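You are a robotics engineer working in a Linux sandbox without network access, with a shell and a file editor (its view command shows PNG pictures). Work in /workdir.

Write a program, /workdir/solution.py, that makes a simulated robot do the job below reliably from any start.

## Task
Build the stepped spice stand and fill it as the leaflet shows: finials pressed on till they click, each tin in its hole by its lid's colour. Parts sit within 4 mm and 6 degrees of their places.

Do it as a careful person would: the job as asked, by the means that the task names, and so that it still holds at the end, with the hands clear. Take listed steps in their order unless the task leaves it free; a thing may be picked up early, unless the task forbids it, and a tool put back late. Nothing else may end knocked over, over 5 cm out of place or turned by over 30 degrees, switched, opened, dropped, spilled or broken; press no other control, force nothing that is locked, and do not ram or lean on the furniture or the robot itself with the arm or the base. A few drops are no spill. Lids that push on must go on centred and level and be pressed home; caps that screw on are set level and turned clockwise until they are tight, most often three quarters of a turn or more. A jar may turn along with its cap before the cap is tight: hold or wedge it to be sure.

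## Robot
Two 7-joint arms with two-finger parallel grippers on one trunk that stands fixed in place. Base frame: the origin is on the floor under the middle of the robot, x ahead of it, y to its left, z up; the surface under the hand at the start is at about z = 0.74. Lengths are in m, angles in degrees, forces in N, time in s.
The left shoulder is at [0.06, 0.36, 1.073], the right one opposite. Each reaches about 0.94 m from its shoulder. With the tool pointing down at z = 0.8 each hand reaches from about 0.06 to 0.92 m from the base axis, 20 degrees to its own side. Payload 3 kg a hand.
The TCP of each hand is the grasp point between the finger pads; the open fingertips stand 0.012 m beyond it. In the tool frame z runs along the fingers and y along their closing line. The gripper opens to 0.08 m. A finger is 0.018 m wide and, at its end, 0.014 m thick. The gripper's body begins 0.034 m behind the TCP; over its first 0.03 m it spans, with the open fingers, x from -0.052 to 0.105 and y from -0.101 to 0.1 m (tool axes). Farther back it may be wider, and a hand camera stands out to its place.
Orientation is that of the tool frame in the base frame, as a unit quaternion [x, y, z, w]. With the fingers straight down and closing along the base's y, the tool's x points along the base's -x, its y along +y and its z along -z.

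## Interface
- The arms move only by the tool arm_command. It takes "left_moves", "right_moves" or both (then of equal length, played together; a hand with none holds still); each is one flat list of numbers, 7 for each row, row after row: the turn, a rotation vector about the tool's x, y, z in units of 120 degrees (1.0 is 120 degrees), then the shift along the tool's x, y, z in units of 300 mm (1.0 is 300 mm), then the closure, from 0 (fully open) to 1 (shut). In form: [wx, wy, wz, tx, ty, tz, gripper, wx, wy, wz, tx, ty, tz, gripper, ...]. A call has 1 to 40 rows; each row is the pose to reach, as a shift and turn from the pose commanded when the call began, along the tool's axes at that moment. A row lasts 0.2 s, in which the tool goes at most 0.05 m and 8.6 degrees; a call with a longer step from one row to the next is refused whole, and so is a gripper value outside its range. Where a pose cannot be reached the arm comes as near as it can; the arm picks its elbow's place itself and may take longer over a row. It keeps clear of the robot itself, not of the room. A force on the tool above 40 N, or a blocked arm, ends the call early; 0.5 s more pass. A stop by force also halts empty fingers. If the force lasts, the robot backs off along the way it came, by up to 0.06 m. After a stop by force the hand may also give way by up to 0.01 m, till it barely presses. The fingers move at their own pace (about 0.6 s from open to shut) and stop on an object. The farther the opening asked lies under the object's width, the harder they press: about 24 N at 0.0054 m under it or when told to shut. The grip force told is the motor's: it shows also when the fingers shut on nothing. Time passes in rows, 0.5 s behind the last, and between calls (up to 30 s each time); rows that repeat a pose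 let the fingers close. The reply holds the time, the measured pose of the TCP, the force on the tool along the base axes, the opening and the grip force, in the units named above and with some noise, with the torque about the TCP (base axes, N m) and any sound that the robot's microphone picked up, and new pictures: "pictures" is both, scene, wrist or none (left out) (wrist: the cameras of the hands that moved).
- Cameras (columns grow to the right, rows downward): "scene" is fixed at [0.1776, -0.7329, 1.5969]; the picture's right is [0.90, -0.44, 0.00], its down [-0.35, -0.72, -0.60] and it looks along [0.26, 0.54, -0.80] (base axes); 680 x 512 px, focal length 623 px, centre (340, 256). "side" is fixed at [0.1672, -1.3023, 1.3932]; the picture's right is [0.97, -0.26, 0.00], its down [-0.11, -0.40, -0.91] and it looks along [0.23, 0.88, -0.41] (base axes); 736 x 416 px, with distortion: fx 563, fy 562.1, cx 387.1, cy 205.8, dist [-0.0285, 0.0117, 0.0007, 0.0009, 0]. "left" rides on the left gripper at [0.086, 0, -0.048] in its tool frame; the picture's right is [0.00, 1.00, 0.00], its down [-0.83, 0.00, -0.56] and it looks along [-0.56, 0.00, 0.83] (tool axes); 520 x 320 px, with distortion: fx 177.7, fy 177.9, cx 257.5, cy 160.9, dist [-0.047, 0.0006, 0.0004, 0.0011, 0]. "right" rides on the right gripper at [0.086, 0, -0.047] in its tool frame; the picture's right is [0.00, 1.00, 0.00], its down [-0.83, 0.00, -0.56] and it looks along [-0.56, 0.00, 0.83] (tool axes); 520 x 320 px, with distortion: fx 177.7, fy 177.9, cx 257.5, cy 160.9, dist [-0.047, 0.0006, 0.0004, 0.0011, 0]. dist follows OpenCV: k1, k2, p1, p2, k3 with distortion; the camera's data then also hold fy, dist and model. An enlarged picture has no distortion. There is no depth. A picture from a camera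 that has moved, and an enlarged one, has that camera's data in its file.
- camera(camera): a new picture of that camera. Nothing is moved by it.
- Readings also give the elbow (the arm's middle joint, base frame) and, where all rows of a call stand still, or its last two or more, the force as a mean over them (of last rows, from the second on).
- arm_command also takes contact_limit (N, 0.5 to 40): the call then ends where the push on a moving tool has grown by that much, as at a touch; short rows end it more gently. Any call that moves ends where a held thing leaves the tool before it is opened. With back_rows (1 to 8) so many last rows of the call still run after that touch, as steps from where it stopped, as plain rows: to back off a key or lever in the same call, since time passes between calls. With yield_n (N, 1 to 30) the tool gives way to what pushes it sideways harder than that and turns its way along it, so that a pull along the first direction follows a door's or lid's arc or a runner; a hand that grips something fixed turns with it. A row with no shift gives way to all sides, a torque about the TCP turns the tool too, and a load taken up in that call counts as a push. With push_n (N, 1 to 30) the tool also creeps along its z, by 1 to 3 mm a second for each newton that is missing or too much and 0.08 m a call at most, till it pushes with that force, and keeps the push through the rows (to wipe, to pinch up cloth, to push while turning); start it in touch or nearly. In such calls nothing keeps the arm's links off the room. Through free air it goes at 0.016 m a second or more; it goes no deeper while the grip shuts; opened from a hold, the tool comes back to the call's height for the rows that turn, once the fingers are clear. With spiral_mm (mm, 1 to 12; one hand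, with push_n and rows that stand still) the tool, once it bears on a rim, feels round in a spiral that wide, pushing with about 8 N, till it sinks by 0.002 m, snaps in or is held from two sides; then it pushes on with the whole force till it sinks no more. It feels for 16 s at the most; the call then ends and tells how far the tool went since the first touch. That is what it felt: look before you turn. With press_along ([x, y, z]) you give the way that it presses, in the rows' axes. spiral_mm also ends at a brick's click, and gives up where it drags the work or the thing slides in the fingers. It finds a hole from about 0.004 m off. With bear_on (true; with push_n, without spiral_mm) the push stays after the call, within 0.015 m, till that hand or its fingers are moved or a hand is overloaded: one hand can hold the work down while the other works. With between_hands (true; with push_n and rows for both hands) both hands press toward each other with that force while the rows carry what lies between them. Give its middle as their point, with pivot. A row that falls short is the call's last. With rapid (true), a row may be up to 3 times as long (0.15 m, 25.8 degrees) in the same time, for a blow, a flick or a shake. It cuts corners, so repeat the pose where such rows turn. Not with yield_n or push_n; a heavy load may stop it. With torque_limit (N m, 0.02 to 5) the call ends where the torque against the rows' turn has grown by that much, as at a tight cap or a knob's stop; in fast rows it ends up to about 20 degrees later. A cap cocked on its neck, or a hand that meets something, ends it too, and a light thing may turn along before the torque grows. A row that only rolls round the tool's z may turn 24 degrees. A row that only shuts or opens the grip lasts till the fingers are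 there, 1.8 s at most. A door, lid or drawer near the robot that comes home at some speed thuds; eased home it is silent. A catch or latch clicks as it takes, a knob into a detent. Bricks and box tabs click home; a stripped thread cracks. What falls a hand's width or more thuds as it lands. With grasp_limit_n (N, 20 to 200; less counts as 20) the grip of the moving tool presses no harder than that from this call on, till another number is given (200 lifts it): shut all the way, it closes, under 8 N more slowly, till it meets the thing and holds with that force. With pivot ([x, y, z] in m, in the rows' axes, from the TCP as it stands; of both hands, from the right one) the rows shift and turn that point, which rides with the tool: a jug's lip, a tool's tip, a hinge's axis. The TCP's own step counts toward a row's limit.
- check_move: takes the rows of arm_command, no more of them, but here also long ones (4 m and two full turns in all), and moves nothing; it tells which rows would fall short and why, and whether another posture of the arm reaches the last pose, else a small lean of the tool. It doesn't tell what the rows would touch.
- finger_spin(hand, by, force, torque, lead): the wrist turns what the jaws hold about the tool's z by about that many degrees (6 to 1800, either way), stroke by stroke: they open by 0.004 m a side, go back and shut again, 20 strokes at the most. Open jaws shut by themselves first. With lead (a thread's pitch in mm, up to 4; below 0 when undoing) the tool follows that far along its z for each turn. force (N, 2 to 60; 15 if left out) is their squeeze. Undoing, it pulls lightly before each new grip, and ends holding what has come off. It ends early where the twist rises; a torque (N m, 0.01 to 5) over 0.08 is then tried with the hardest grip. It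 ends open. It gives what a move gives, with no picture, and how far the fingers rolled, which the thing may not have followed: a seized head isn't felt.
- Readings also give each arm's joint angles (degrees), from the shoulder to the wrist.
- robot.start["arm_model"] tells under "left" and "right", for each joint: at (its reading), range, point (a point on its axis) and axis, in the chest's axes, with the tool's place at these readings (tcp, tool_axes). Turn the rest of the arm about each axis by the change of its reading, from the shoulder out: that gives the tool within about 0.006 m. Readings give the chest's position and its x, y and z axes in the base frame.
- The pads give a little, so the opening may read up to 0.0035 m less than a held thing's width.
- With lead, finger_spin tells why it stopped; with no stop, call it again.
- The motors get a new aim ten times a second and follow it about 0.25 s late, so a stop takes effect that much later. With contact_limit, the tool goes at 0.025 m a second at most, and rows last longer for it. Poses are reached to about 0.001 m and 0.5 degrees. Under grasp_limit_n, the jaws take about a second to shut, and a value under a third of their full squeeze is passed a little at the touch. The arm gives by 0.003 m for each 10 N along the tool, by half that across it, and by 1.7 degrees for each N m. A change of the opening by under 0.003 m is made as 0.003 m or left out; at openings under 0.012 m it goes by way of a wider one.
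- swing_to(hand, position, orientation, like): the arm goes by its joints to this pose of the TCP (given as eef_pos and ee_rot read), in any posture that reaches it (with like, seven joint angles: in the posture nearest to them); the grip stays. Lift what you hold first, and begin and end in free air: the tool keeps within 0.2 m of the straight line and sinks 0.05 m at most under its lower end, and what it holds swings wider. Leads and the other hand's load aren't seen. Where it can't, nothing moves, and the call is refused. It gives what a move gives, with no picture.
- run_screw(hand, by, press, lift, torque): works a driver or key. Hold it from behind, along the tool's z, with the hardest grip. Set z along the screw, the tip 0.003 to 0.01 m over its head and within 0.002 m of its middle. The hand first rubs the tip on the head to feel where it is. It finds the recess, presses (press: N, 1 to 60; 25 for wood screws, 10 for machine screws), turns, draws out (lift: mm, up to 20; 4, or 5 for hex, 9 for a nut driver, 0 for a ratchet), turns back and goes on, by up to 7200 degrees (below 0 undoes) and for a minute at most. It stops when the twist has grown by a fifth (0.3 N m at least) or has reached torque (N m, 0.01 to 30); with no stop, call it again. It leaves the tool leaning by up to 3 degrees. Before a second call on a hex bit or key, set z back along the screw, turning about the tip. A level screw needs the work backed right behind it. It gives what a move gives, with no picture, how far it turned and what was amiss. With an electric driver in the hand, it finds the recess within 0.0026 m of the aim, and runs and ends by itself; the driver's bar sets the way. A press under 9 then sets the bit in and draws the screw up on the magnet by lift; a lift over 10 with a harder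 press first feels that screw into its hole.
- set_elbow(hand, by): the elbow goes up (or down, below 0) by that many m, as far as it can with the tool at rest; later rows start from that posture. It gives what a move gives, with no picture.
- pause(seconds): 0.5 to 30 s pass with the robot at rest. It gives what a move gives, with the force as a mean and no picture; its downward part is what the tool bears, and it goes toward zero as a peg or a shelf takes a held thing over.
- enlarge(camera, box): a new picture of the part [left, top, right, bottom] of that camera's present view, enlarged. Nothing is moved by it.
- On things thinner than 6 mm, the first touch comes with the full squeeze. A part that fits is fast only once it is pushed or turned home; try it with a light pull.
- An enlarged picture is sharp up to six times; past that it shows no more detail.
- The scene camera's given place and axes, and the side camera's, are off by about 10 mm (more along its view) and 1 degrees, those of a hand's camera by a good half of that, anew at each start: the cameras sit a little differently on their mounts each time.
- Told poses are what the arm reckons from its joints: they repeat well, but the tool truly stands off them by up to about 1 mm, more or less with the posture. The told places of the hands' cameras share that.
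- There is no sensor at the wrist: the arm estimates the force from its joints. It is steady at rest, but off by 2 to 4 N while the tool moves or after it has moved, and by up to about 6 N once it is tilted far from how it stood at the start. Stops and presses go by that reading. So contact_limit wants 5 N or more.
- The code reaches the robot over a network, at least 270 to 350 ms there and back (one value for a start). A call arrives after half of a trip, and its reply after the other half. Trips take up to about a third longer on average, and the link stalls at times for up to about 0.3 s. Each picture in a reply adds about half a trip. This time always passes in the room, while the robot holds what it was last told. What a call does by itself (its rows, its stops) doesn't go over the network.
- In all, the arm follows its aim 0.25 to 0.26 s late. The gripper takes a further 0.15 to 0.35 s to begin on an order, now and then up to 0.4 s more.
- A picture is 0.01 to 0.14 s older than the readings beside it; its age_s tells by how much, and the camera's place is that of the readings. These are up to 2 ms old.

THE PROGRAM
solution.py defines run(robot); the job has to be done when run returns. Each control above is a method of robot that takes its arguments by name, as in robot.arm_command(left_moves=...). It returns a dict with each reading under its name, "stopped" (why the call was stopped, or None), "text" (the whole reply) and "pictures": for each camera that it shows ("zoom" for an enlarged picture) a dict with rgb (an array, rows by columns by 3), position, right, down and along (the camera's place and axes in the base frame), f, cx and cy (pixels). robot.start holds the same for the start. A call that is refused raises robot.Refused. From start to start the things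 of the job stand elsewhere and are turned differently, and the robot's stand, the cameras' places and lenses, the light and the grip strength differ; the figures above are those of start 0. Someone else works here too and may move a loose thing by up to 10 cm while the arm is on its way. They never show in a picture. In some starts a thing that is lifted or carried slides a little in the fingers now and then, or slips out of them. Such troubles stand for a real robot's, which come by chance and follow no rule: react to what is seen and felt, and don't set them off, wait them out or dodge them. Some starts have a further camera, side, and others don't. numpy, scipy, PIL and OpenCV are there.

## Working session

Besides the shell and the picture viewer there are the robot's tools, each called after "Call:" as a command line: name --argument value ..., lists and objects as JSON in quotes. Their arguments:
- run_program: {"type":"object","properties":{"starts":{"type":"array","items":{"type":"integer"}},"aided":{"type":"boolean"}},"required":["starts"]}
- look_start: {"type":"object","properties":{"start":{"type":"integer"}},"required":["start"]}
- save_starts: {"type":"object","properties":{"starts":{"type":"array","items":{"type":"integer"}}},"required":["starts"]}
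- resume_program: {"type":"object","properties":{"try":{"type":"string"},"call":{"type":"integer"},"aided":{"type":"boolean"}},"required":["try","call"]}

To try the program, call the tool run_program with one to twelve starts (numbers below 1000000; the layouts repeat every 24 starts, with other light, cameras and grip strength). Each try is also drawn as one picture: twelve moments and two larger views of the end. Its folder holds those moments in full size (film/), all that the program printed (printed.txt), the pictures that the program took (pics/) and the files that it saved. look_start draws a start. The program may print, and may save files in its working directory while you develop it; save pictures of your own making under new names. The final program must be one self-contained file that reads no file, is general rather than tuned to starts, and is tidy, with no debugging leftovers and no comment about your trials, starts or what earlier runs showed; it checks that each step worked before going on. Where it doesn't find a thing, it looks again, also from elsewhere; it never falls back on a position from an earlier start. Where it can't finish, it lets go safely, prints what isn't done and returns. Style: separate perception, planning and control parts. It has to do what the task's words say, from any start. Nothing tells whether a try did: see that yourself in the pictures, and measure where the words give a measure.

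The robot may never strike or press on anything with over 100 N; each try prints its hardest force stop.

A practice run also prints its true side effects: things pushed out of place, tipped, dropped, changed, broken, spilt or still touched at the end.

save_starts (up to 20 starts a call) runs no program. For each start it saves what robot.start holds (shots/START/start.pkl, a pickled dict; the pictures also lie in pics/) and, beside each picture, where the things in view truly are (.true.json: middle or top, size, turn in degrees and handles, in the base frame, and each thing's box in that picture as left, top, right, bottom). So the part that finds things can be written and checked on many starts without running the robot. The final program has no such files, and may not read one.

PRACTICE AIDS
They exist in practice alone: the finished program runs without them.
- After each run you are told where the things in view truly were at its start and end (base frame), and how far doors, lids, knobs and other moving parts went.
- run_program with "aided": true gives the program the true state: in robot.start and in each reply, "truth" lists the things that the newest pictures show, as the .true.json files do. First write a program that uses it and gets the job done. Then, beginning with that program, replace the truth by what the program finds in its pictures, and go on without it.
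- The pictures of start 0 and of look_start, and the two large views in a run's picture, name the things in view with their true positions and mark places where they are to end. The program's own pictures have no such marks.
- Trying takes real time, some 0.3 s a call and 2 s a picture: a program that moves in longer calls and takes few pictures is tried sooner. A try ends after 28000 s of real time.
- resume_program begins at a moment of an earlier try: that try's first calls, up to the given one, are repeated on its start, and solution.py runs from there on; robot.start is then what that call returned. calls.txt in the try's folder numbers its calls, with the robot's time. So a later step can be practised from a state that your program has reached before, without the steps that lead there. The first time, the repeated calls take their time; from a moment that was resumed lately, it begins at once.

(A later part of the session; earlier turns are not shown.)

```bash
cd /workdir/dev; ls; ls src; wc -l src/*; for r in /workdir/runs/079_*; do echo $r $(grep -c -i snap $r/trace.txt); done
```

```text
base0.py
build.sh
crop.py
e1.py
e2.py
e3.py
e4.py
e5.py
e6.py
e7.py
e8.py
e9.py
lint.py
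m1.py
m2.py
m3.py
mc.py
mc2.py
meas.py
off.py
phantom.py
py
reg.py
regf.py
resume.py
show.py
src
src_v1
src_v2
src_v3
src_v4
src_v5
src_v6
src_v7
src_v8
src_v9
sub.py
t1.py
t10.py
t11.py
t12.py
t2.py
t3.py
t4.py
t5.py
t6.py
t7.py
t8.py
t9.py
tr
trace.py
x_f1.py
x_f2.py
x_g1.py
x_go.py
x_st.py
x_st2.py
00_geometry.py
10_models.py
20_vision.py
30_search.py
40_planning.py
50_control.py
60_job.py
   108 src/00_geometry.py
   276 src/10_models.py
   210 src/20_vision.py
   444 src/30_search.py
   452 src/40_planning.py
   202 src/50_control.py
   514 src/60_job.py
  2206 total
/workdir/runs/079_start131 4
/workdir/runs/079_start132 4
/workdir/runs/079_start133 4
/workdir/runs/079_start134 4
/workdir/runs/079_start135 4
/workdir/runs/079_start136 4
/workdir/runs/079_start137 4
/workdir/runs/079_start138 4
/workdir/runs/079_start139 4
/workdir/runs/079_start140 4
/workdir/runs/079_start141 4
/workdir/runs/079_start142 4
```

```bash
cd /workdir/dev; cat src/00_geometry.py src/10_models.py
```

```text
"""Build the stepped spice stand and fill it as its leaflet shows.

The file has six parts: geometry, models of the things, perception, planning, control and the job.
Poses are 4 x 4 matrices in the base frame; lengths are in metres and angles in degrees.
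"""
from contextlib import suppress
from dataclasses import dataclass, field, replace
from functools import cache, cached_property
from itertools import compress, islice, pairwise, product

import cv2
import numpy as np
from scipy.optimize import linear_sum_assignment
from scipy.spatial import KDTree
from scipy.spatial.transform import Rotation

# ======================================================================================
# Geometry
# ======================================================================================

MM = 0.001
UP = np.array([0.0, 0.0, 1.0])


def frame(position=(0, 0, 0), rotation=None):
    pose = np.eye(4)
    pose[:3, 3] = position
    if rotation is not None:
        pose[:3, :3] = rotation
    return pose


def shift(x=0.0, y=0.0, z=0.0):
    return frame((x, y, z))


def turn(x=0.0, y=0.0, z=0.0):
    """The pose that turns by the rotation vector (x, y, z)."""
    return frame(rotation=Rotation.from_rotvec([x, y, z], degrees=True).as_matrix())


def about(point, motion):
    """The same turn, about a point instead of the origin."""
    return frame(point) @ motion @ frame(-point)


def inverse(pose):
    return np.linalg.inv(pose)


def transform(pose, points):
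    return np.asarray(points) @ pose[:3, :3].T + pose[:3, 3]


def place_of(pose):
    return pose[:3, 3]


def turn_vector(pose):
    return Rotation.from_matrix(pose[:3, :3]).as_rotvec(degrees=True)


def norm(vectors):
    return np.linalg.norm(vectors, axis=-1)


def unit(vectors):
    return vectors / np.maximum(norm(vectors), 1e-12)[..., None]


def wrap(angle, period=360.0):
    return (angle + period / 2) % period - period / 2


def bearing(vector):
    return float(np.degrees(np.arctan2(vector[1], vector[0])))


def angle_between(a, b):
    return float(np.degrees(np.arccos(np.clip(unit(a) @ unit(b), -1, 1))))


def swing(a, b):
    """The least turn that takes direction a to direction b."""
    return turn(*unit(np.cross(a, b)) * angle_between(a, b))


def lean_of(pose):
    return angle_between(pose[:3, 2], UP)


def heading_of(pose):
    """The turn about the vertical that remains once the pose is set level."""
    return bearing((swing(pose[:3, 2], UP) @ pose)[:3, 0])


def pose_gap(a, b):
    """Distance and angle between two poses."""
    return norm(place_of(a) - place_of(b)), norm(turn_vector(inverse(a) @ b))


FINGERS_DOWN = turn(y=180)


def tool_pose(position, heading, tilt=0.0):
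    """Fingers down, the hand's camera looking towards `heading`; `tilt` raises the camera's side."""
    return frame(position) @ turn(z=heading) @ turn(y=tilt) @ FINGERS_DOWN


# ======================================================================================
# Models of the things (their figures in millimetres)
# ======================================================================================

def spaced(low, high, step):
    """The middles of equal pieces of a span, none longer than `step`."""
    count = max(1, int(np.ceil((high - low) / step)))
    return low + (np.arange(count) + 0.5) * (high - low) / count


def outline(x0, x1, y0, y1, z):
    corners = [(x0, y0, z), (x1, y0, z), (x1, y1, z), (x0, y1, z)]
    return list(zip(corners, corners[1:] + corners[:1]))


def box_edges(x0, x1, y0, y1, z0, z1):
    uprights = [((x, y, z0), (x, y, z1)) for x in (x0, x1) for y in (y0, y1)]
    return outline(x0, x1, y0, y1, z0) + outline(x0, x1, y0, y1, z1) + uprights


class Shape:
    """A rigid thing: the solids that it fills and the edges that a camera sees on it.

    boxes and slots: (x0, x1, y0, y1, z0, z1); rods and bores: upright (x, y, radius, z0, z1);
    balls: (z, radius); lines: pairs of points; rings: level circles (x, y, z, radius).
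    `period` is the turn about z after which it looks the same, 0 for a round thing.
    `skin` names its colour, which it has all over or within the box `patch`.
    """

    def __init__(self, name, skin, period, boxes=(), rods=(), balls=(), slots=(), bores=(), lines=(), rings=(),
                 step=4.0, patch=(-999, 999) * 3):
        self.name, self.skin, self.period, self.step = name, skin, period, step * MM
        self.boxes, self.rods, self.balls, self.slots, self.bores, self.lines, self.rings, self.patch = (
            np.array(items, float) * MM for items in (boxes, rods, balls, slots, bores, lines, rings, patch))
        ends = [(b[0::2], b[1::2]) for b in self.boxes]
        ends += [((x - r, y - r, z0), (x + r, y + r, z1)) for x, y, r, z0, z1 in self.rods]
        ends += [((-r, -r, z - r), (r, r, z + r)) for z, r in self.balls]
        self.low, self.high = np.min(ends, axis=(0, 1)), np.max(ends, axis=(0, 1))
        self.middle = (self.low + self.high) / 2
        self.radius = norm(self.high - self.low) / 2
        self.corners = np.array(list(product(*zip(self.low, self.high))))
        self.box_corners = np.array([corner for low, high in ends for corner in product(*zip(low, high))])

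    @cached_property
    def creases(self):
        """Points and directions along the edges that don't depend on the viewpoint."""
        points, ways = [np.empty((0, 3))], [np.empty((0, 3))]
        for a, b in self.lines:
            along = spaced(0, norm(b - a), self.step)[:, None]
            points.append(a + along * unit(b - a))
            ways.append(np.tile(unit(b - a), (len(along), 1)))
        for x, y, z, r in self.rings:
            t = spaced(0, 2 * np.pi, min(self.step / r, 0.5))
            points.append(np.c_[x + r * np.cos(t), y + r * np.sin(t), np.full(len(t), z)])
            ways.append(np.c_[-np.sin(t), np.cos(t), 0 * t])
        return np.vstack(points), np.vstack(ways)

    def contour(self, eye):
        """Points and directions along all edges and outlines as seen from `eye`, hidden or not."""
        points, ways = [self.creases[0]], [self.creases[1]]
        for x, y, r, z0, z1 in self.rods:
            offset = eye[:2] - (x, y)
            if norm(offset) > 1.5 * r:
                z = spaced(z0, z1, min(self.step, 2.5 * MM))
                for t in np.radians(bearing(offset)) + np.arccos(r / norm(offset)) * np.array([1, -1]):
                    points.append(np.c_[0 * z + x + r * np.cos(t), 0 * z + y + r * np.sin(t), z])
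                    ways.append(np.tile(UP, (len(z), 1)))
        for z, r in self.balls:
            sight = eye - z * UP
            near = min(r / norm(sight), 0.9)
            a = unit(np.cross(sight, [0.3, 0.9, 0.1]))
            b = np.cross(unit(sight), a)
            t = spaced(0, 2 * np.pi, self.step / r)[:, None]
            rim = z * UP + r * near * unit(sight) + r * np.sqrt(1 - near ** 2) * (np.cos(t) * a + np.sin(t) * b)
            free = ~self.hides(rim, 2 * rim - eye, 0.3 * MM)
            points.append(rim[free])
            ways.append((np.cos(t) * b - np.sin(t) * a)[free])
        return np.vstack(points), np.vstack(ways)

    @cached_property
    def surface(self):
        """Points spread over the outside."""
        step, points = 1.5 * self.step, []
        for box in self.boxes:
            spans = [spaced(box[2 * i], box[2 * i + 1], step) for i in range(3)]
            for i in range(3):
                points += product(*spans[:i], box[2 * i:2 * i + 2], *spans[i + 1:])
        for x, y, r, z0, z1 in self.rods:
            circle = [(np.cos(t), np.sin(t)) for t in spaced(0, 2 * np.pi, min(step / r, 1.0))]
            points += [(x + r * c, y + r * s, z) for c, s in circle for z in spaced(z0, z1, step)]
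            points += [(x + k * r * c, y + k * r * s, z) for c, s in circle for k in (0.4, 0.8) for z in (z0, z1)]
        for z, r in self.balls:
            points += list(z * UP + r * unit(np.array(list(product(spaced(-1, 1, 0.5), repeat=3)))))
        points = np.array(points)
        return points[np.abs(self.distance(points)) < 0.2 * MM]

    @cached_property
    def bulk(self):
        """Points over the outside and, at half height, inside."""
        core = np.vstack([self.surface[::4] * (1, 1, 0) + self.middle * UP, self.middle])
        return np.vstack([self.surface, core[self.distance(core) < -3 * MM]])

    @cached_property
    def skin_points(self):
        points = self.surface[((self.surface >= self.patch[0::2]) & (self.surface <= self.patch[1::2])).all(axis=1)]
        return np.random.default_rng(0).permutation(points)[:300]

    def distance(self, points):
        """Signed distance of points from the solid, below zero inside."""
        def outside(excess):
            return norm(np.maximum(excess, 0)) + np.minimum(excess.max(axis=1), 0)

        def from_box(box):
            return outside(np.maximum(box[0::2] - points, points - box[1::2]))

        def from_rod(rod):
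            x, y, r, z0, z1 = rod
            return outside(np.c_[norm(points[:, :2] - (x, y)) - r, np.maximum(z0 - points[:, 2], points[:, 2] - z1)])

        solids = [*map(from_box, self.boxes), *map(from_rod, self.rods)]
        solids += [norm(points - z * UP) - r for z, r in self.balls]
        hollows = [*map(from_box, self.slots), *map(from_rod, self.bores)]
        return np.max([np.min(solids, axis=0)] + [-gap for gap in hollows], axis=0)

    def hides(self, points, eye, shrink):
        """Which points lie behind the solid, taken `shrink` smaller all round, as seen from `eye`."""
        rays = eye - points + 1e-12
        hidden = np.zeros(len(points), bool)

        def crosses(enter, leave):
            return (enter < leave) & (leave > 0) & (enter < 1)

        def through_round(offset, ray, r):
            a, b = (ray * ray).sum(axis=1), (offset * ray).sum(axis=1)
            root = np.sqrt(np.maximum(b * b - a * ((offset * offset).sum(axis=1) - r * r), 0))
            return (-b - root) / a, (-b + root) / a

        for box in self.boxes:
            t0, t1 = (box[0::2] + shrink - points) / rays, (box[1::2] - shrink - points) / rays
            hidden |= crosses(np.minimum(t0, t1).max(axis=1), np.maximum(t0, t1).min(axis=1))
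        for x, y, r, z0, z1 in self.rods:
            enter, leave = through_round(points[:, :2] - (x, y), rays[:, :2], r - shrink)
            t0, t1 = (z0 + shrink - points[:, 2]) / rays[:, 2], (z1 - shrink - points[:, 2]) / rays[:, 2]
            hidden |= crosses(np.maximum(enter, np.minimum(t0, t1)), np.minimum(leave, np.maximum(t0, t1)))
        for z, r in self.balls:
            hidden |= crosses(*through_round(points - z * UP, rays, r - shrink))
        return hidden


# The stand's frame: origin under the plinth's middle, x towards the high step, y along the rails.
PLINTH_TOP, SLOT_FLOOR, SLOT_Y, ROW_X, RISER_PIN_Y, RISER_PIN = 20, 8, 137, 31, 76.5, 14
LOW_STEP, HIGH_STEP, SIDE_PIN, RISER_HEIGHT, RAIL_HEIGHT, TIN_HEIGHT = 42, 77, 18, 35, 9, 80
HOLE_YS = (102, 51, 0, -51, -102)
FINIAL_BALL, FINIAL_HEIGHT, TIN_RADIUS = 14, 23.5, 18.3
TABLE_Z, MAT_Z, FINGERTIPS = 0.740, 0.752, 0.012

RISER_PINS = {
    "rods": [(ROW_X, y, 4, PLINTH_TOP, PLINTH_TOP + RISER_PIN) for y in (-RISER_PIN_Y, RISER_PIN_Y)],
    "rings": [(ROW_X, y, PLINTH_TOP + RISER_PIN - 0.3, 3.8) for y in (-RISER_PIN_Y, RISER_PIN_Y)],
}
PINS = Shape("plinth's pins", "wood", 360, step=2, **RISER_PINS)
PLINTH = Shape(
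    "plinth", "wood", 360,
    boxes=[(-75, 75, -160, 160, 0, PLINTH_TOP)],
    slots=[(-62.8, 62.8, y - 8.8, y + 8.8, SLOT_FLOOR, 50) for y in (-SLOT_Y, SLOT_Y)],
    lines=box_edges(-75, 75, -160, 160, 0, PLINTH_TOP)
    + [line for y in (-SLOT_Y, SLOT_Y) for line in outline(-62.8, 62.8, y - 8.8, y + 8.8, PLINTH_TOP)],
    step=5, **RISER_PINS)

SIDE = Shape(
    "stepped side", "wood", 360,
    boxes=[(-62, 62, -8, 8, 0, LOW_STEP), (0, 62, -8, 8, 0, HIGH_STEP)],
    rods=[(-ROW_X, 0, 4, LOW_STEP, LOW_STEP + SIDE_PIN), (ROW_X, 0, 4, HIGH_STEP, HIGH_STEP + SIDE_PIN)],
    lines=outline(-61.8, 61.8, -8, 8, 0) + outline(-61.8, 0, -8, 8, LOW_STEP) + outline(0, 61.8, -8, 8, HIGH_STEP)
    + [((x, y, z0), (x, y, z1)) for y in (-8, 8)
       for x, z0, z1 in ((-61.8, 0, LOW_STEP), (0, LOW_STEP, HIGH_STEP), (61.8, 0, HIGH_STEP))],
    rings=[(-ROW_X, 0, LOW_STEP + SIDE_PIN - 0.4, 3.9), (ROW_X, 0, HIGH_STEP + SIDE_PIN - 0.4, 3.9)], step=3)

RISER = Shape(
    "riser block", "wood", 180,
    boxes=[(-28, 28, -126, 126, 0, RISER_HEIGHT)],
    bores=[(0, y, 4.6, -20, 60) for y in (-RISER_PIN_Y, RISER_PIN_Y)],
    lines=box_edges(-28, 28, -126, 126, 0, RISER_HEIGHT),
    rings=[(0, y, z, 4.6) for y in (-RISER_PIN_Y, RISER_PIN_Y) for z in (0, RISER_HEIGHT)])

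RAIL_HOLES = [(y, 19) for y in HOLE_YS] + [(-SLOT_Y, 4.55), (SLOT_Y, 4.55)]
RAIL = Shape(
    "holed rail", "wood", 180,
    boxes=[(-28, 28, -149, 149, 0, RAIL_HEIGHT)],
    bores=[(0, y, r, -30, 40) for y, r in RAIL_HOLES],
    lines=box_edges(-28, 28, -149, 149, 0, RAIL_HEIGHT),
    rings=[(0, y, z, r) for y, r in RAIL_HOLES for z in (0, RAIL_HEIGHT)])

FINIAL = Shape(
    "finial", "dark wood", 0,
    rods=[(0, 0, 8.7, 0, 10)], balls=[(FINIAL_BALL, 9.5)], bores=[(0, 0, 4.45, -9, 3)],
    rings=[(0, 0, 0, 8.7), (0, 0, 0, 4.45)], step=1.5, patch=(-7, 7, -7, 7, -1, 30))

TIN = Shape(
    "tin", "label", 0,
    rods=[(0, 0, 18.2, 0, TIN_HEIGHT)],
    rings=[(0, 0, 0.2, 17.95), (0, 0, 79.8, 18.05)] + [(0, 0, z, TIN_RADIUS) for z in (12.6, 17.5, 54.5, 62.6, 65.7)],
    step=3, patch=(-20, 20, -20, 20, 19, 53))

# The leaflet's frame lies in the middle of its picture of the stand from above, which is drawn to this scale.
DRAWN = 0.457
LEAFLET = Shape(
    "leaflet", "wood", 360,
    boxes=[(-48, 249, -109, 311, -7, 0)],
    lines=outline(*DRAWN * np.array([-75, 75, -160, 160]), 0),
    rings=[(DRAWN * x, DRAWN * y, 0, DRAWN * TIN_RADIUS) for x in (-ROW_X, ROW_X) for y in HOLE_YS],
    step=4, patch=(-32, 32, -71, 71, -1, 1))


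@dataclass(eq=False)
class Thing:
    """A shape at a pose. A tin also has its lid's tint as it was last seen, and the colour that this was taken for."""
    shape: Shape
    pose: np.ndarray
    colour: str = ""
    tint: np.ndarray = None

    @property
    def name(self):
        return f"{self.colour} {self.shape.name}".strip()

    @property
    def middle(self):
        return transform(self.pose, self.shape.middle)

    @property
    def corners(self):
        return transform(self.pose, self.shape.corners)

    @property
    def surface(self):
        return transform(self.pose, self.shape.surface)

    def distance(self, points):
        return self.shape.distance(transform(inverse(self.pose), points))

    def hides(self, points, eye, shrink):
        back = inverse(self.pose)
        return self.shape.hides(transform(back, points), transform(back, eye), shrink)

    def near(self, other):
        """Whether the two are close enough that they might touch."""
        return norm(self.middle - other.middle) < self.shape.radius + other.shape.radius

    def lies_over(self, other):
        """Whether some of this thing is in the other or above it."""
        return self is not other and other.hides(self.surface, other.middle - 100 * UP, 3 * MM).any()


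@cache
def gripper_shape(opening_mm, whole):
    """The hand in its tool frame: body and fingers and, if `whole`, also plug, camera and wrist."""
    boxes = [(-22, 22, -103, 103, -45, -34), (-31, 31, -104, 104, -125, -45)]
    if whole:
        boxes += [(-55, -30, -17, 17, -100, -40), (68, 110, -16, 16, -82, -36), (30, 70, -8, 8, -105, -70),
                  (-48, 48, -48, 48, -230, -105)]
    for x, inner, outer, z0, z1 in ((9, 0, 15, -6, 12), (10, 0, 20, -12, -6), (12, 8, 27, -34, -12)):
        a, b = opening_mm / 2 + inner, opening_mm / 2 + outer
        boxes += [(-x, x, a, b, z0, z1), (-x, x, -b, -a, z0, z1)]
    return Shape("gripper", "", 360, boxes=boxes)


def gripper(pose, opening, whole=True):
    return Thing(gripper_shape(round(opening / MM), whole), pose)


# The forearm's end: z along the axis of the sixth joint, whose housing stands out to one side, x towards the elbow.
FOREARM = Shape("forearm", "", 360, rods=[(0, 0, 55, -56, 125)], boxes=[(0, 150, -40, 40, -40, 125)])
UPPER_ARM_LENGTH, FOREARM_LENGTH, FOREARM_KINK, WRIST_BACK, WRIST_ASIDE = 0.3266, 0.3928, 12.1, 0.207, 0.088
```

```bash
cd /workdir/dev; cat src/60_job.py
```

```text
# ======================================================================================
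# The job
# ======================================================================================

def patch(middle, half_x, half_y, height=0.0):
    """Points that span a piece of the table."""
    return np.asarray(middle) + np.array(list(product((-half_x, 0, half_x), (-half_y, 0, half_y), (0, height))))


def close_ups(things, margin):
    """Sets of points for pictures of things of one shape: one set or, if they are long, one for each end."""
    shape = things[0].shape
    low, high = shape.low - margin, shape.high + margin
    spans = [(low[1], -0.04), (0.04, high[1])] if high[1] > 0.1 else [(low[1], high[1])]
    boxes = [list(product((low[0], high[0]), span, (low[2], high[2]))) for span in spans]
    return [np.vstack([transform(thing.pose, box) for thing in things]) for box in boxes]


class Job:
    ATTEMPTS = 8

    def __init__(self, robot):
        self.scene, self.seats = Scene(), []
        self.hands = {name: Hand(robot, name) for name in ("right", "left")}
        self.arms = [hand.arm for hand in self.hands.values()]
        self.out, self.tried, self.lost = set(self.hands), [], 0

    @property
    def plinth(self):
        return self.scene.stand[0]

    # ---------------------------------------------------------------- moving

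    def hand_for(self, point):
        """The hand on a point's side; near the middle, the one that is at work."""
        return max(self.hands.values(),
                   key=lambda hand: bool(hand.load) + hand.arm.side * point[1] + 0.2 * (hand.name in self.out))

    def call_out(self, hand):
        """Let a hand have the table to itself."""
        for other in self.hands.values():
            if other is not hand:
                self.park(other)
        self.out.add(hand.name)

    def go(self, hand, pose):
        """Take a hand to a pose, clear of all known things and with the other hand out of the way."""
        self.call_out(hand)
        self.move(hand, pose)

    def move(self, hand, pose):
        apart = [hand.load.thing] if hand.load else []
        opening = max(hand.opening, hand.FULL_OPENING * (1 - hand.closure))
        hand.travel(Clearance(self.scene, *apart).route(hand.arm, hand.pose, pose, opening, hand.load))

    def park(self, hand):
        if hand.name in self.out:
            self.move(hand, hand.arm.parked)
            self.out.remove(hand.name)

    def look_from(self, hand, camera, heading, tilt, *patches):
        self.go(hand, hand.stance_to_see(np.asarray(camera), heading, tilt))
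        return [hand.look(points) for points in patches]

    # ---------------------------------------------------------------- looking round

    def find_plinth(self):
        hand = self.hands["right"]
        for x, y in ((0.42, -0.12), (0.5, 0.1), (0.5, -0.3), (0.32, 0.0)):
            middle = np.array([x + 0.1, y, MAT_Z])
            views = self.look_from(hand, (x, y, 1.22), 0, 18, patch(middle, 0.28, 0.42))
            self.scene.find(PLINTH, TopView(views, middle[:2], (0.28, 0.35)), blur=6 * MM)
            if self.scene.things:
                self.scene.stand = self.scene.things[:1]
                return views
        raise Trouble("no plinth in sight")

    def circle_plinth(self, hand):
        """Views of the plinth from all round, to calibrate a hand's camera by."""
        middle, side, views = place_of(self.plinth.pose), hand.arm.side, []
        for heading, tilt, slant in ((20, 10, 15), (-50, 28, 0), (-110, 0, 28), (-170, 22, 8)):
            camera = middle + 0.29 * (UP - np.tan(np.radians(slant)) * turn(z=side * heading)[:3, 0])
            views += self.look_from(hand, camera, side * heading, tilt, patch(middle + (0.02, 0, 0), 0.1, 0.17, 0.02))
        return views

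    def overlook(self, hand):
        """Views from high up of the table on a hand's side."""
        middle, side, views = place_of(self.plinth.pose), hand.arm.side, []
        for y in (0.15, 0.37):
            patches = [patch(middle + (x, side * (0.1 + y / 2), 0), 0.14, 0.22, 0.08) for x in (-0.02, 0.2)]
            views += self.look_from(hand, middle + (0.02, side * y, 0.38), 0, 18, *patches)
        return views

    def calibrate(self, hand, views, spread):
        """Find the camera's true mount and its colour cast, and which way round the plinth stands."""
        fit([Group([self.plinth], spread)], views, [], 12 * MM, hand.eye)
        self.plinth.pose = right_way_round(self.plinth, views)
        if self.scene.settle(self.plinth, views, MM) < LIKELY:
            raise Trouble(f"the {hand.name} camera doesn't show the plinth clearly")
        hand.eye.cast = colour_cast(self.plinth, views)

    def survey(self):
        """Find all things, calibrate both cameras and read the leaflet."""
        scene, right, left = self.scene, self.hands["right"], self.hands["left"]
        views = self.find_plinth()
        views += self.circle_plinth(right) + self.overlook(right)
        self.calibrate(right, views, (15, 15, 0.3, 0.05, 0.05, 3))
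        self.read_order(right)
        views += self.circle_plinth(left) + self.overlook(left)
        self.calibrate(left, [view for view in views if view.eye is left.eye], (0.5, 0.5, 0.1, 0.05, 0.05, 0.3))
        top = self.map_table(views)
        self.find_missing(top)
        for hand in self.hands.values():
            groups = [Group([thing], scene.looseness(thing)) for thing in scene.things]
            fit(groups, [view for view in views if view.eye is hand.eye], [], 1.5 * MM, hand.eye)
        scene.review(top)
        self.find_missing(top)

    def map_table(self, views):
        """Find the mat. Returns a top view of the whole table."""
        middle, half = self.plinth.middle[:2] + (0.08, -0.04), (0.3, 0.56)
        self.scene.mat = find_mat(views, middle, half)
        high = [view for view in views if place_of(view.pose)[2] > 1.1]
        return TopView(high, middle, half, self.scene.loose(LEAFLET))

    def read_order(self, hand):
        """Find the leaflet behind the plinth and take the places of the tins from it."""
        middle, views = place_of(self.plinth.pose), []
        for y in (-0.16, -0.03, -0.3, 0.12):
            behind = patch(middle + (0.35, y, 0), 0.07, 0.24, 0.08)
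            views += self.look_from(hand, middle + (0.12, y, 0.36), 0, 8, behind)
            if len(views) > 1:
                self.scene.find(LEAFLET, TopView(views, middle[:2] + (0.35, -0.1), (0.12, 0.42)))
            for leaflet in self.scene.loose(LEAFLET):
                if colours := read_leaflet(leaflet, views):
                    self.seats = stand_seats(colours)
                    return
        raise Trouble("the leaflet can't be read")

    def find_missing(self, top):
        for shape in self.scene.KIT:
            self.scene.find(shape, top)
        self.scene.name_tins(top.views)

    def inspect(self, spot):
        """Look at the things round a point from three sides, and bring the scene up to date there."""
        hand, middle, views = self.hand_for(spot), np.array([*spot[:2], MAT_Z]), []
        for x, y in ((-0.1, -0.09), (0.02, 0.0), (-0.1, 0.09)):
            views += self.look_from(hand, middle + (x, y, 0.38), 0, 18, patch(middle, 0.17, 0.2, 0.06))
        top = TopView(views, middle[:2], (0.19, 0.22), [hand.load.thing] if hand.load else [])
        self.scene.review(top)
        for seat in self.seats:  # a tin that has fallen into a hole shows too little to be found otherwise
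            if seat.shape is TIN and seat.guided:
                self.scene.find_at(Thing(TIN, seat.goal(self.plinth)), views)
        self.find_missing(top)
        return views

    def search(self, near):
        """Look round a point, and then all over the table while more parts are missing than count as lost."""
        stood = self.plinth.pose
        self.inspect(near)
        if pose_gap(self.plinth.pose, stood)[0] > 15 * MM:  # the mat may have gone along, with all that is on it
            top = self.map_table([view for hand in self.hands.values() for view in self.overlook(hand)])
            self.scene.review(top)
            self.find_missing(top)
        zones = [place_of(self.plinth.pose) + (x, y, 0) for x in (-0.03, 0.22) for y in (-0.5, -0.24, 0.02, 0.28, 0.5)]
        for zone in sorted(zones, key=lambda zone: norm(zone[:2] - near[:2])):
            if self.scene.missing_parts() > self.lost:
                self.inspect(zone)
        self.lost = self.scene.missing_parts()

    # ---------------------------------------------------------------- handling

    def recognise(self, hand, thing):
        """Measure a thing from close by, and check that it is what and where it was thought to be."""
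        scene, before = self.scene, replace(thing)
        views = [hand.look(points) for points in close_ups([thing], 22 * MM)]
        if scene.refit(thing, views) < LIKELY:
            scene.things.remove(thing)
            raise Trouble(f"the {thing.name} isn't where it was", before.middle)
        if thing.shape is TIN:
            scene.confirm_colour(thing, views)
            for seat in self.seats:
                if seat.thing and not seat.suits(seat.thing):
                    self.unseat(seat.thing)
            if thing.colour != before.colour or thing.pose[:3, 2] @ before.pose[:3, 2] < 0:
                raise Trouble(f"from close by, the {before.name} has another lid or lies otherwise", before.middle)

    def take(self, plan):
        """Look at a thing from close by, and grip it."""
        hand, thing, grip = self.hands[plan.arm.name], plan.thing, plan.grip
        self.tried.append((plan.arm, grip))
        back = max(0.0, thing.corners[:, 2].max() - plan.take[2, 3]) + 30 * MM
        hand.closure = 1 - grip.wide / hand.FULL_OPENING
        try:
            self.go(hand, backed_off(plan.take, thing, back))
        except Trouble:
            plan.arm.shunned.append(plan.take)
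            raise
        held_as, place = inverse(thing.pose) @ plan.take, thing.middle
        self.recognise(hand, thing)
        tool = shift(*thing.middle - place) @ plan.take if grip in PINCHES else thing.pose @ held_as
        if hand.creep([backed_off(tool, thing, back - 8 * MM), tool], 5 * MM, 10)["stopped"]:
            if pose_gap(hand.pose, tool)[0] > 4 * MM:
                if grip.leans:
                    plan.arm.shunned.append(plan.take)
                raise Trouble(f"the fingers met something on their way to the {thing.name}", place)
            tool = hand.pose
        if not hand.grip(Load(thing, inverse(tool) @ thing.pose, grip.width, thing.pose)):
            hand.set_opening(grip.wide)
            raise Trouble(f"the fingers missed the {thing.name}", place)
        return hand

    def sight(self, hand, seat, blur):
        """Measure in the same pictures how the hand holds its part and where the stand is."""
        thing, scene = hand.load.thing, self.scene
        guides = [guide.thing for guide, _ in seat.guides]
        goal = Thing(thing.shape, nearest_alike(seat.goal(self.plinth), thing.shape, thing.pose))
        views = [hand.look(points) for points in close_ups([thing, goal], 20 * MM)]
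        if scene.fit_held(thing, views[-1].tool, views, blur) < 0.45:
            raise Trouble(f"the {thing.name} isn't in the fingers as it was", thing.middle)
        hand.load.pose = inverse(views[-1].tool) @ thing.pose
        fit([Group(scene.stand, (2, 2, 0.3, 0.05, 0.05, 0.5))], views, scene.things, blur)
        if guides:
            fit([Group([guide], (0.5, 0.5, 0.1, 0.2, 0.2, 0.2)) for guide in guides], views, scene.things, 0.7 * MM)
        support, count = edge_support(scene.stand, views, scene.things)
        if support < FAINT and count > 30:
            raise Trouble("the stand isn't where it was", self.plinth.middle)

    def insert(self, hand, seat, leave):
        """Line the held part up over its place and lower it home, feeling for the hole if it misses."""
        def tool_at(height):
            goal = nearest_alike(seat.goal(self.plinth), seat.shape, leave @ hand.load.pose)
            return shift(z=height) @ goal @ inverse(hand.load.pose)

        def height():
            return hand.load.thing.pose[2, 3] - seat.goal(self.plinth)[2, 3]

        rest = (leave @ hand.load.pose)[2, 3] - seat.goal(self.plinth)[2, 3]
        rest = rest if rest > 1.5 * MM and seat.fall else 0.0
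        overview = 90 * MM if seat.shape is RISER else seat.entry + 25 * MM
        self.go(hand, tool_at(overview))
        for _ in range(3):
            self.sight(hand, seat, 3 * MM)
            hand.travel([tool_at(seat.entry + 5 * MM)], 15 * MM)
            self.sight(hand, seat, MM)
            end = tool_at(rest or -5 * MM)
            hand.creep([tool_at(seat.entry + 2 * MM), end], 2.5 * MM, 7)
            if height() > rest + 4 * MM:
                hand.feel_in()
                if rest + 4 * MM < height() < seat.entry - 3 * MM:
                    hand.creep([shift(z=end[2, 3] - hand.pose[2, 3]) @ hand.pose], 2.5 * MM, 10)
            if height() < rest + 4 * MM:
                return
            hand.travel([shift(z=overview - height()) @ hand.pose], 15 * MM)
        raise Trouble(f"the {seat.name} doesn't go into its place", hand.load.thing.middle)

    def press(self, hand, finial):
        """Press a finial that stands on its pin with the shut fingertips, till it clicks."""
        hand.closure = 1.0
        tips = shift(z=FINIAL_HEIGHT * MM + FINGERTIPS) @ FINGERS_DOWN
        _, touch = best_stance(Clearance(self.scene, finial), hand.arm, frame(place_of(finial.pose)), FINIAL, tips, 0.0)
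        for force in (20, 30):
            self.go(hand, shift(z=12 * MM) @ touch)
            hand.set_opening(0.0)
            hand.creep([shift(z=-22 * MM) @ touch], 1.5 * MM, force)
            if hand.clicked:
                break
        hand.closure = 0.7
        hand.travel([shift(z=20 * MM) @ touch], 15 * MM)

    def set_down(self, hand, leave):
        """Lower the held thing till it stands, let go of it, and check that it stays."""
        self.go(hand, shift(z=20 * MM) @ leave)
        hand.creep([shift(z=-10 * MM) @ leave], 2.5 * MM, 7)
        load = self.let_go(hand)
        views = [hand.look(points) for points in close_ups([load.thing], 22 * MM)]
        if self.scene.settle(load.thing, views, 3 * MM) < LIKELY and hand.carried_off(load):
            raise Trouble(f"the {load.thing.name} came along on a finger", load.thing.middle)

    def let_go(self, hand):
        """Open the fingers a little and lift them clear. Returns what they held."""
        load, hand.load = hand.load, None
        hand.set_opening(load.width + 2 * RELEASE_GAP)
        rise = max(0.0, load.thing.corners[:, 2].max() - hand.pose[2, 3]) + 35 * MM
        clear = backed_off(hand.aim.pose, load.thing, rise)
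        if load.clung:  # strip it off the finger, against what it stands on
            hand.creep([shift(z=-16 * MM) @ hand.aim.pose], 2 * MM, min(14 + 7 * load.clung, 32))
        hand.travel([clear], 15 * MM)
        return load

    def tip_over(self, plan):
        """Set a thing down at a slant, and look how it has come to rest."""
        self.set_down(self.take(plan), plan.leave)
        self.search(place_of(plan.leave))

    def roll(self, plan):
        """Roll a thing under the shut fingertips, and look where it has come to rest."""
        hand = self.hands[plan.arm.name]
        hand.closure = 1.0
        self.go(hand, shift(z=20 * MM) @ plan.take)
        hand.set_opening(0.0)
        hand.creep([shift(z=-4 * MM) @ plan.take], 1.5 * MM, 5)
        hand.stroke(plan.leave)
        self.search(plan.thing.middle)

    def seated(self, hand, seat, thing):
        """Check from above that a part sits in its place."""
        scene = self.scene
        thing.pose = nearest_alike(seat.goal(self.plinth), seat.shape, thing.pose)
        views = [hand.look(points) for points in close_ups([thing], 22 * MM)]
        groups = [Group(scene.stand, (1, 1, 0.3, 0.05, 0.05, 0.3)), Group([thing], SNUG)]
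        fit(groups, views, scene.things, 1.5 * MM)
        return credit(thing, views, scene.things) > 0.45 and seat.holds(thing, self.plinth)

    # ---------------------------------------------------------------- the steps

    def qualms(self, arm, grip):
        """What speaks against an arm and a grip: that the arm is parked, or that they were tried for this seat."""
        parked = arm.name not in self.out
        return parked + sum(0.3 + 0.4 * (used is grip) for by, used in self.tried if by is arm)

    def planner(self, thing, movable=()):
        return Planner(self.scene, self.arms, thing, self.qualms, movable)

    def rehearse(self, plan):
        """Have the robot check a plan's moves. If they would fall short, the arm shuns the stance that is to blame."""
        hand, corners = self.hands[plan.arm.name], []
        self.call_out(hand)
        for stance in (plan.take, plan.leave):
            corners += [shift(z=rise * MM) @ stance for rise in (80, 0, 80)]
            if not hand.reaches(corners + [hand.arm.at_ease]):
                hand.arm.shunned.append(stance)
                return False
        return True

    def best_plan(self, things, kind):
        """The best plan of a kind for any of the things, among those that the arms can carry out."""
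        planners = [self.planner(thing) for thing in things]
        for _ in range(10):
            plan = cheapest(map(kind, planners))
            if plan is None or self.rehearse(plan):
                return plan
        return None

    def candidates(self, seat):
        return list(filter(seat.suits, self.scene.loose(seat.shape)))

    def next_to_move(self, seat):
        """The parts that suit a seat or, before them, one that has fallen into it, onto them or onto the stand."""
        candidates, goal = self.candidates(seat), Thing(seat.shape, seat.goal(self.plinth))
        fallen = [thing for thing in self.scene.loose(*self.scene.PARTS)
                  if any(map(thing.lies_over, [goal, *candidates] + [self.plinth] * seat.suits(thing)))]
        return sorted(fallen, key=seat.suits)[:1] or candidates

    def rearrange(self, things):
        """Make one of some like things easier to take: move, tip or roll it, or move a tin that hems it in."""
        seat = next(seat for seat in self.seats if seat.suits(things[0]) and seat.thing is None)
        if plan := self.best_plan(things, Planner.topple):
            self.tip_over(plan)
        elif plan := self.best_plan(things, lambda planner: planner.detour(seat)):
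            self.set_down(self.take(plan), plan.leave)
        elif plan := self.best_plan(things, Planner.pinch):
            self.tip_over(plan)
        elif plan := self.best_plan(things, Planner.roll):
            self.roll(plan)
        elif plan := self.clearing(things[0], seat):
            self.unseat(plan.thing)
            self.set_down(self.take(plan), plan.leave)
        else:
            raise Trouble(f"no way to take the {things[0].name}", things[0].middle)

    def clearing(self, thing, seat):
        """A plan to move one of the tins aside that keep the hand from a thing, where these are fewest."""
        movable = [tin for tin in self.scene.others(thing) if tin.shape is TIN]
        while True:
            planner = self.planner(thing, movable)
            wish = planner.to_seat(seat) or planner.topple() or planner.detour(seat) or planner.pinch()
            hand = wish and gripper(wish.take, wish.grip.wide)
            if not (tins := hand and planner.clearance.in_the_way(hand)):
                return None
            if plan := self.best_plan(tins, lambda other: other.aside(hand)):
                return plan
            movable = [tin for tin in movable if tin not in tins]

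    def unseat(self, thing):
        """Count a thing as loose again."""
        for seat in self.seats:
            if seat.thing is thing:
                seat.thing = None
                self.scene.stand.remove(thing)

    def plan_for(self, seat):
        """A transfer of a loose part straight to its seat; if there is none yet, things are rearranged first."""
        for _ in range(6):
            if things := self.next_to_move(seat):
                if seat.suits(things[0]) and (plan := self.best_plan(things, lambda planner: planner.to_seat(seat))):
                    return plan
                self.rearrange(things)
        raise Trouble(f"no way to bring the {seat.name} to its place", self.plinth.middle)

    def carry_to(self, seat):
        """Bring a loose part to its seat. Returns the hand and the part."""
        plan = self.plan_for(seat)
        hand = self.take(plan)
        hand.clicked = False
        for _ in range(4):
            self.insert(hand, seat, plan.leave)
            load = self.let_go(hand)
            if self.seated(hand, seat, plan.thing):
                return hand, plan.thing
            if not hand.carried_off(load):
                break
        raise Trouble(f"the {seat.name} doesn't sit in its place", plan.thing.middle)

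    def bring(self, seat):
        there = [thing for thing in self.candidates(seat) if seat.holds(thing, self.plinth)]
        hand, thing = (self.hand_for(there[0].middle), there[0]) if there else self.carry_to(seat)
        if seat.shape is FINIAL and (there or not hand.clicked):
            self.press(hand, thing)
            if not self.seated(hand, seat, thing):
                raise Trouble(f"the {seat.name} came off its pin", thing.middle)
            if not hand.clicked:
                print(f"{seat.name}: pressed hard, but no click was heard")
        seat.thing = thing
        self.scene.stand.append(thing)

    def put_away(self, hand):
        """Set the held thing on a free spot or, if there is none, where it was taken from."""
        load, planner = hand.load, self.planner(hand.load.thing)
        hold, opening = inverse(load.pose), load.width + 2 * RELEASE_GAP
        stances = (best_stance(planner.clearance, hand.arm, spot, load.thing.shape, hold, opening)
                   for spot in planner.free_spots(0))
        self.set_down(hand, next((tool for cost, tool in stances if cost < np.inf), load.origin @ hold))

    def empty_hands(self):
        """Put away what a hand still holds, and forget where a thing is that has slipped out."""
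        for hand in self.hands.values():
            if hand.load and hand.opening < hand.load.width - 6 * MM:
                self.scene.things.remove(hand.load.thing)
                hand.load = None
            if hand.load:
                self.put_away(hand)

    def fill(self, seat):
        """Bring a part to its seat; after any trouble, empty the hands, look round and begin again."""
        self.tried, place = [], None
        for arm in self.arms:
            arm.shunned.clear()
        for _ in range(self.ATTEMPTS):
            try:
                self.empty_hands()
                if place is not None:
                    self.search(place)
                if not self.candidates(seat):
                    self.lost = 0
                    self.search(self.plinth.middle)
                if self.candidates(seat):
                    self.bring(seat)
                return
            except Trouble as trouble:
                print(f"{seat.name}: {trouble}")
                place = trouble.place

    def check_tins(self):
        """Look at the stand once more, and count the seats as empty that don't show their tins."""
        scene, views = self.scene, self.inspect(self.plinth.middle)
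        for seat in self.seats:
            if seat.shape is TIN and (tin := seat.thing):
                if scene.settle(tin, views, 1.5 * MM) < FAINT or not seat.holds(tin, self.plinth):
                    print(f"{seat.name}: not seen in its hole")
                    self.unseat(tin)
                    scene.things.remove(tin)

    def build(self):
        """Take the steps in the leaflet's order. Only a part that carries others ends the job if it fails."""
        self.survey()
        if self.scene.missing_parts():
            self.search(self.plinth.middle + (0.05, 0.3, 0))
        for _ in range(3):
            for seat in self.seats:
                if seat.thing is None:
                    self.fill(seat)
                if seat.thing is None and seat.shape not in (FINIAL, TIN):
                    return
            self.check_tins()
            if all(seat.thing for seat in self.seats):
                return

    def withdraw(self):
        """Let go of everything and take both hands away from the stand."""
        for _ in range(self.ATTEMPTS):
            try:
                self.empty_hands()
                for hand in self.hands.values():
                    self.park(hand)
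                return
            except Trouble as trouble:
                print(f"while withdrawing: {trouble}")

    def run(self):
        try:
            self.build()
        except Trouble as trouble:
            print(f"giving up: {trouble}")
        self.withdraw()
        undone = [seat.name for seat in self.seats if seat.thing is None] if self.seats else ["the whole stand"]
        print("not done: " + ", ".join(undone) if undone else "the stand is built and filled")


def run(robot):
    Job(robot).run()
```

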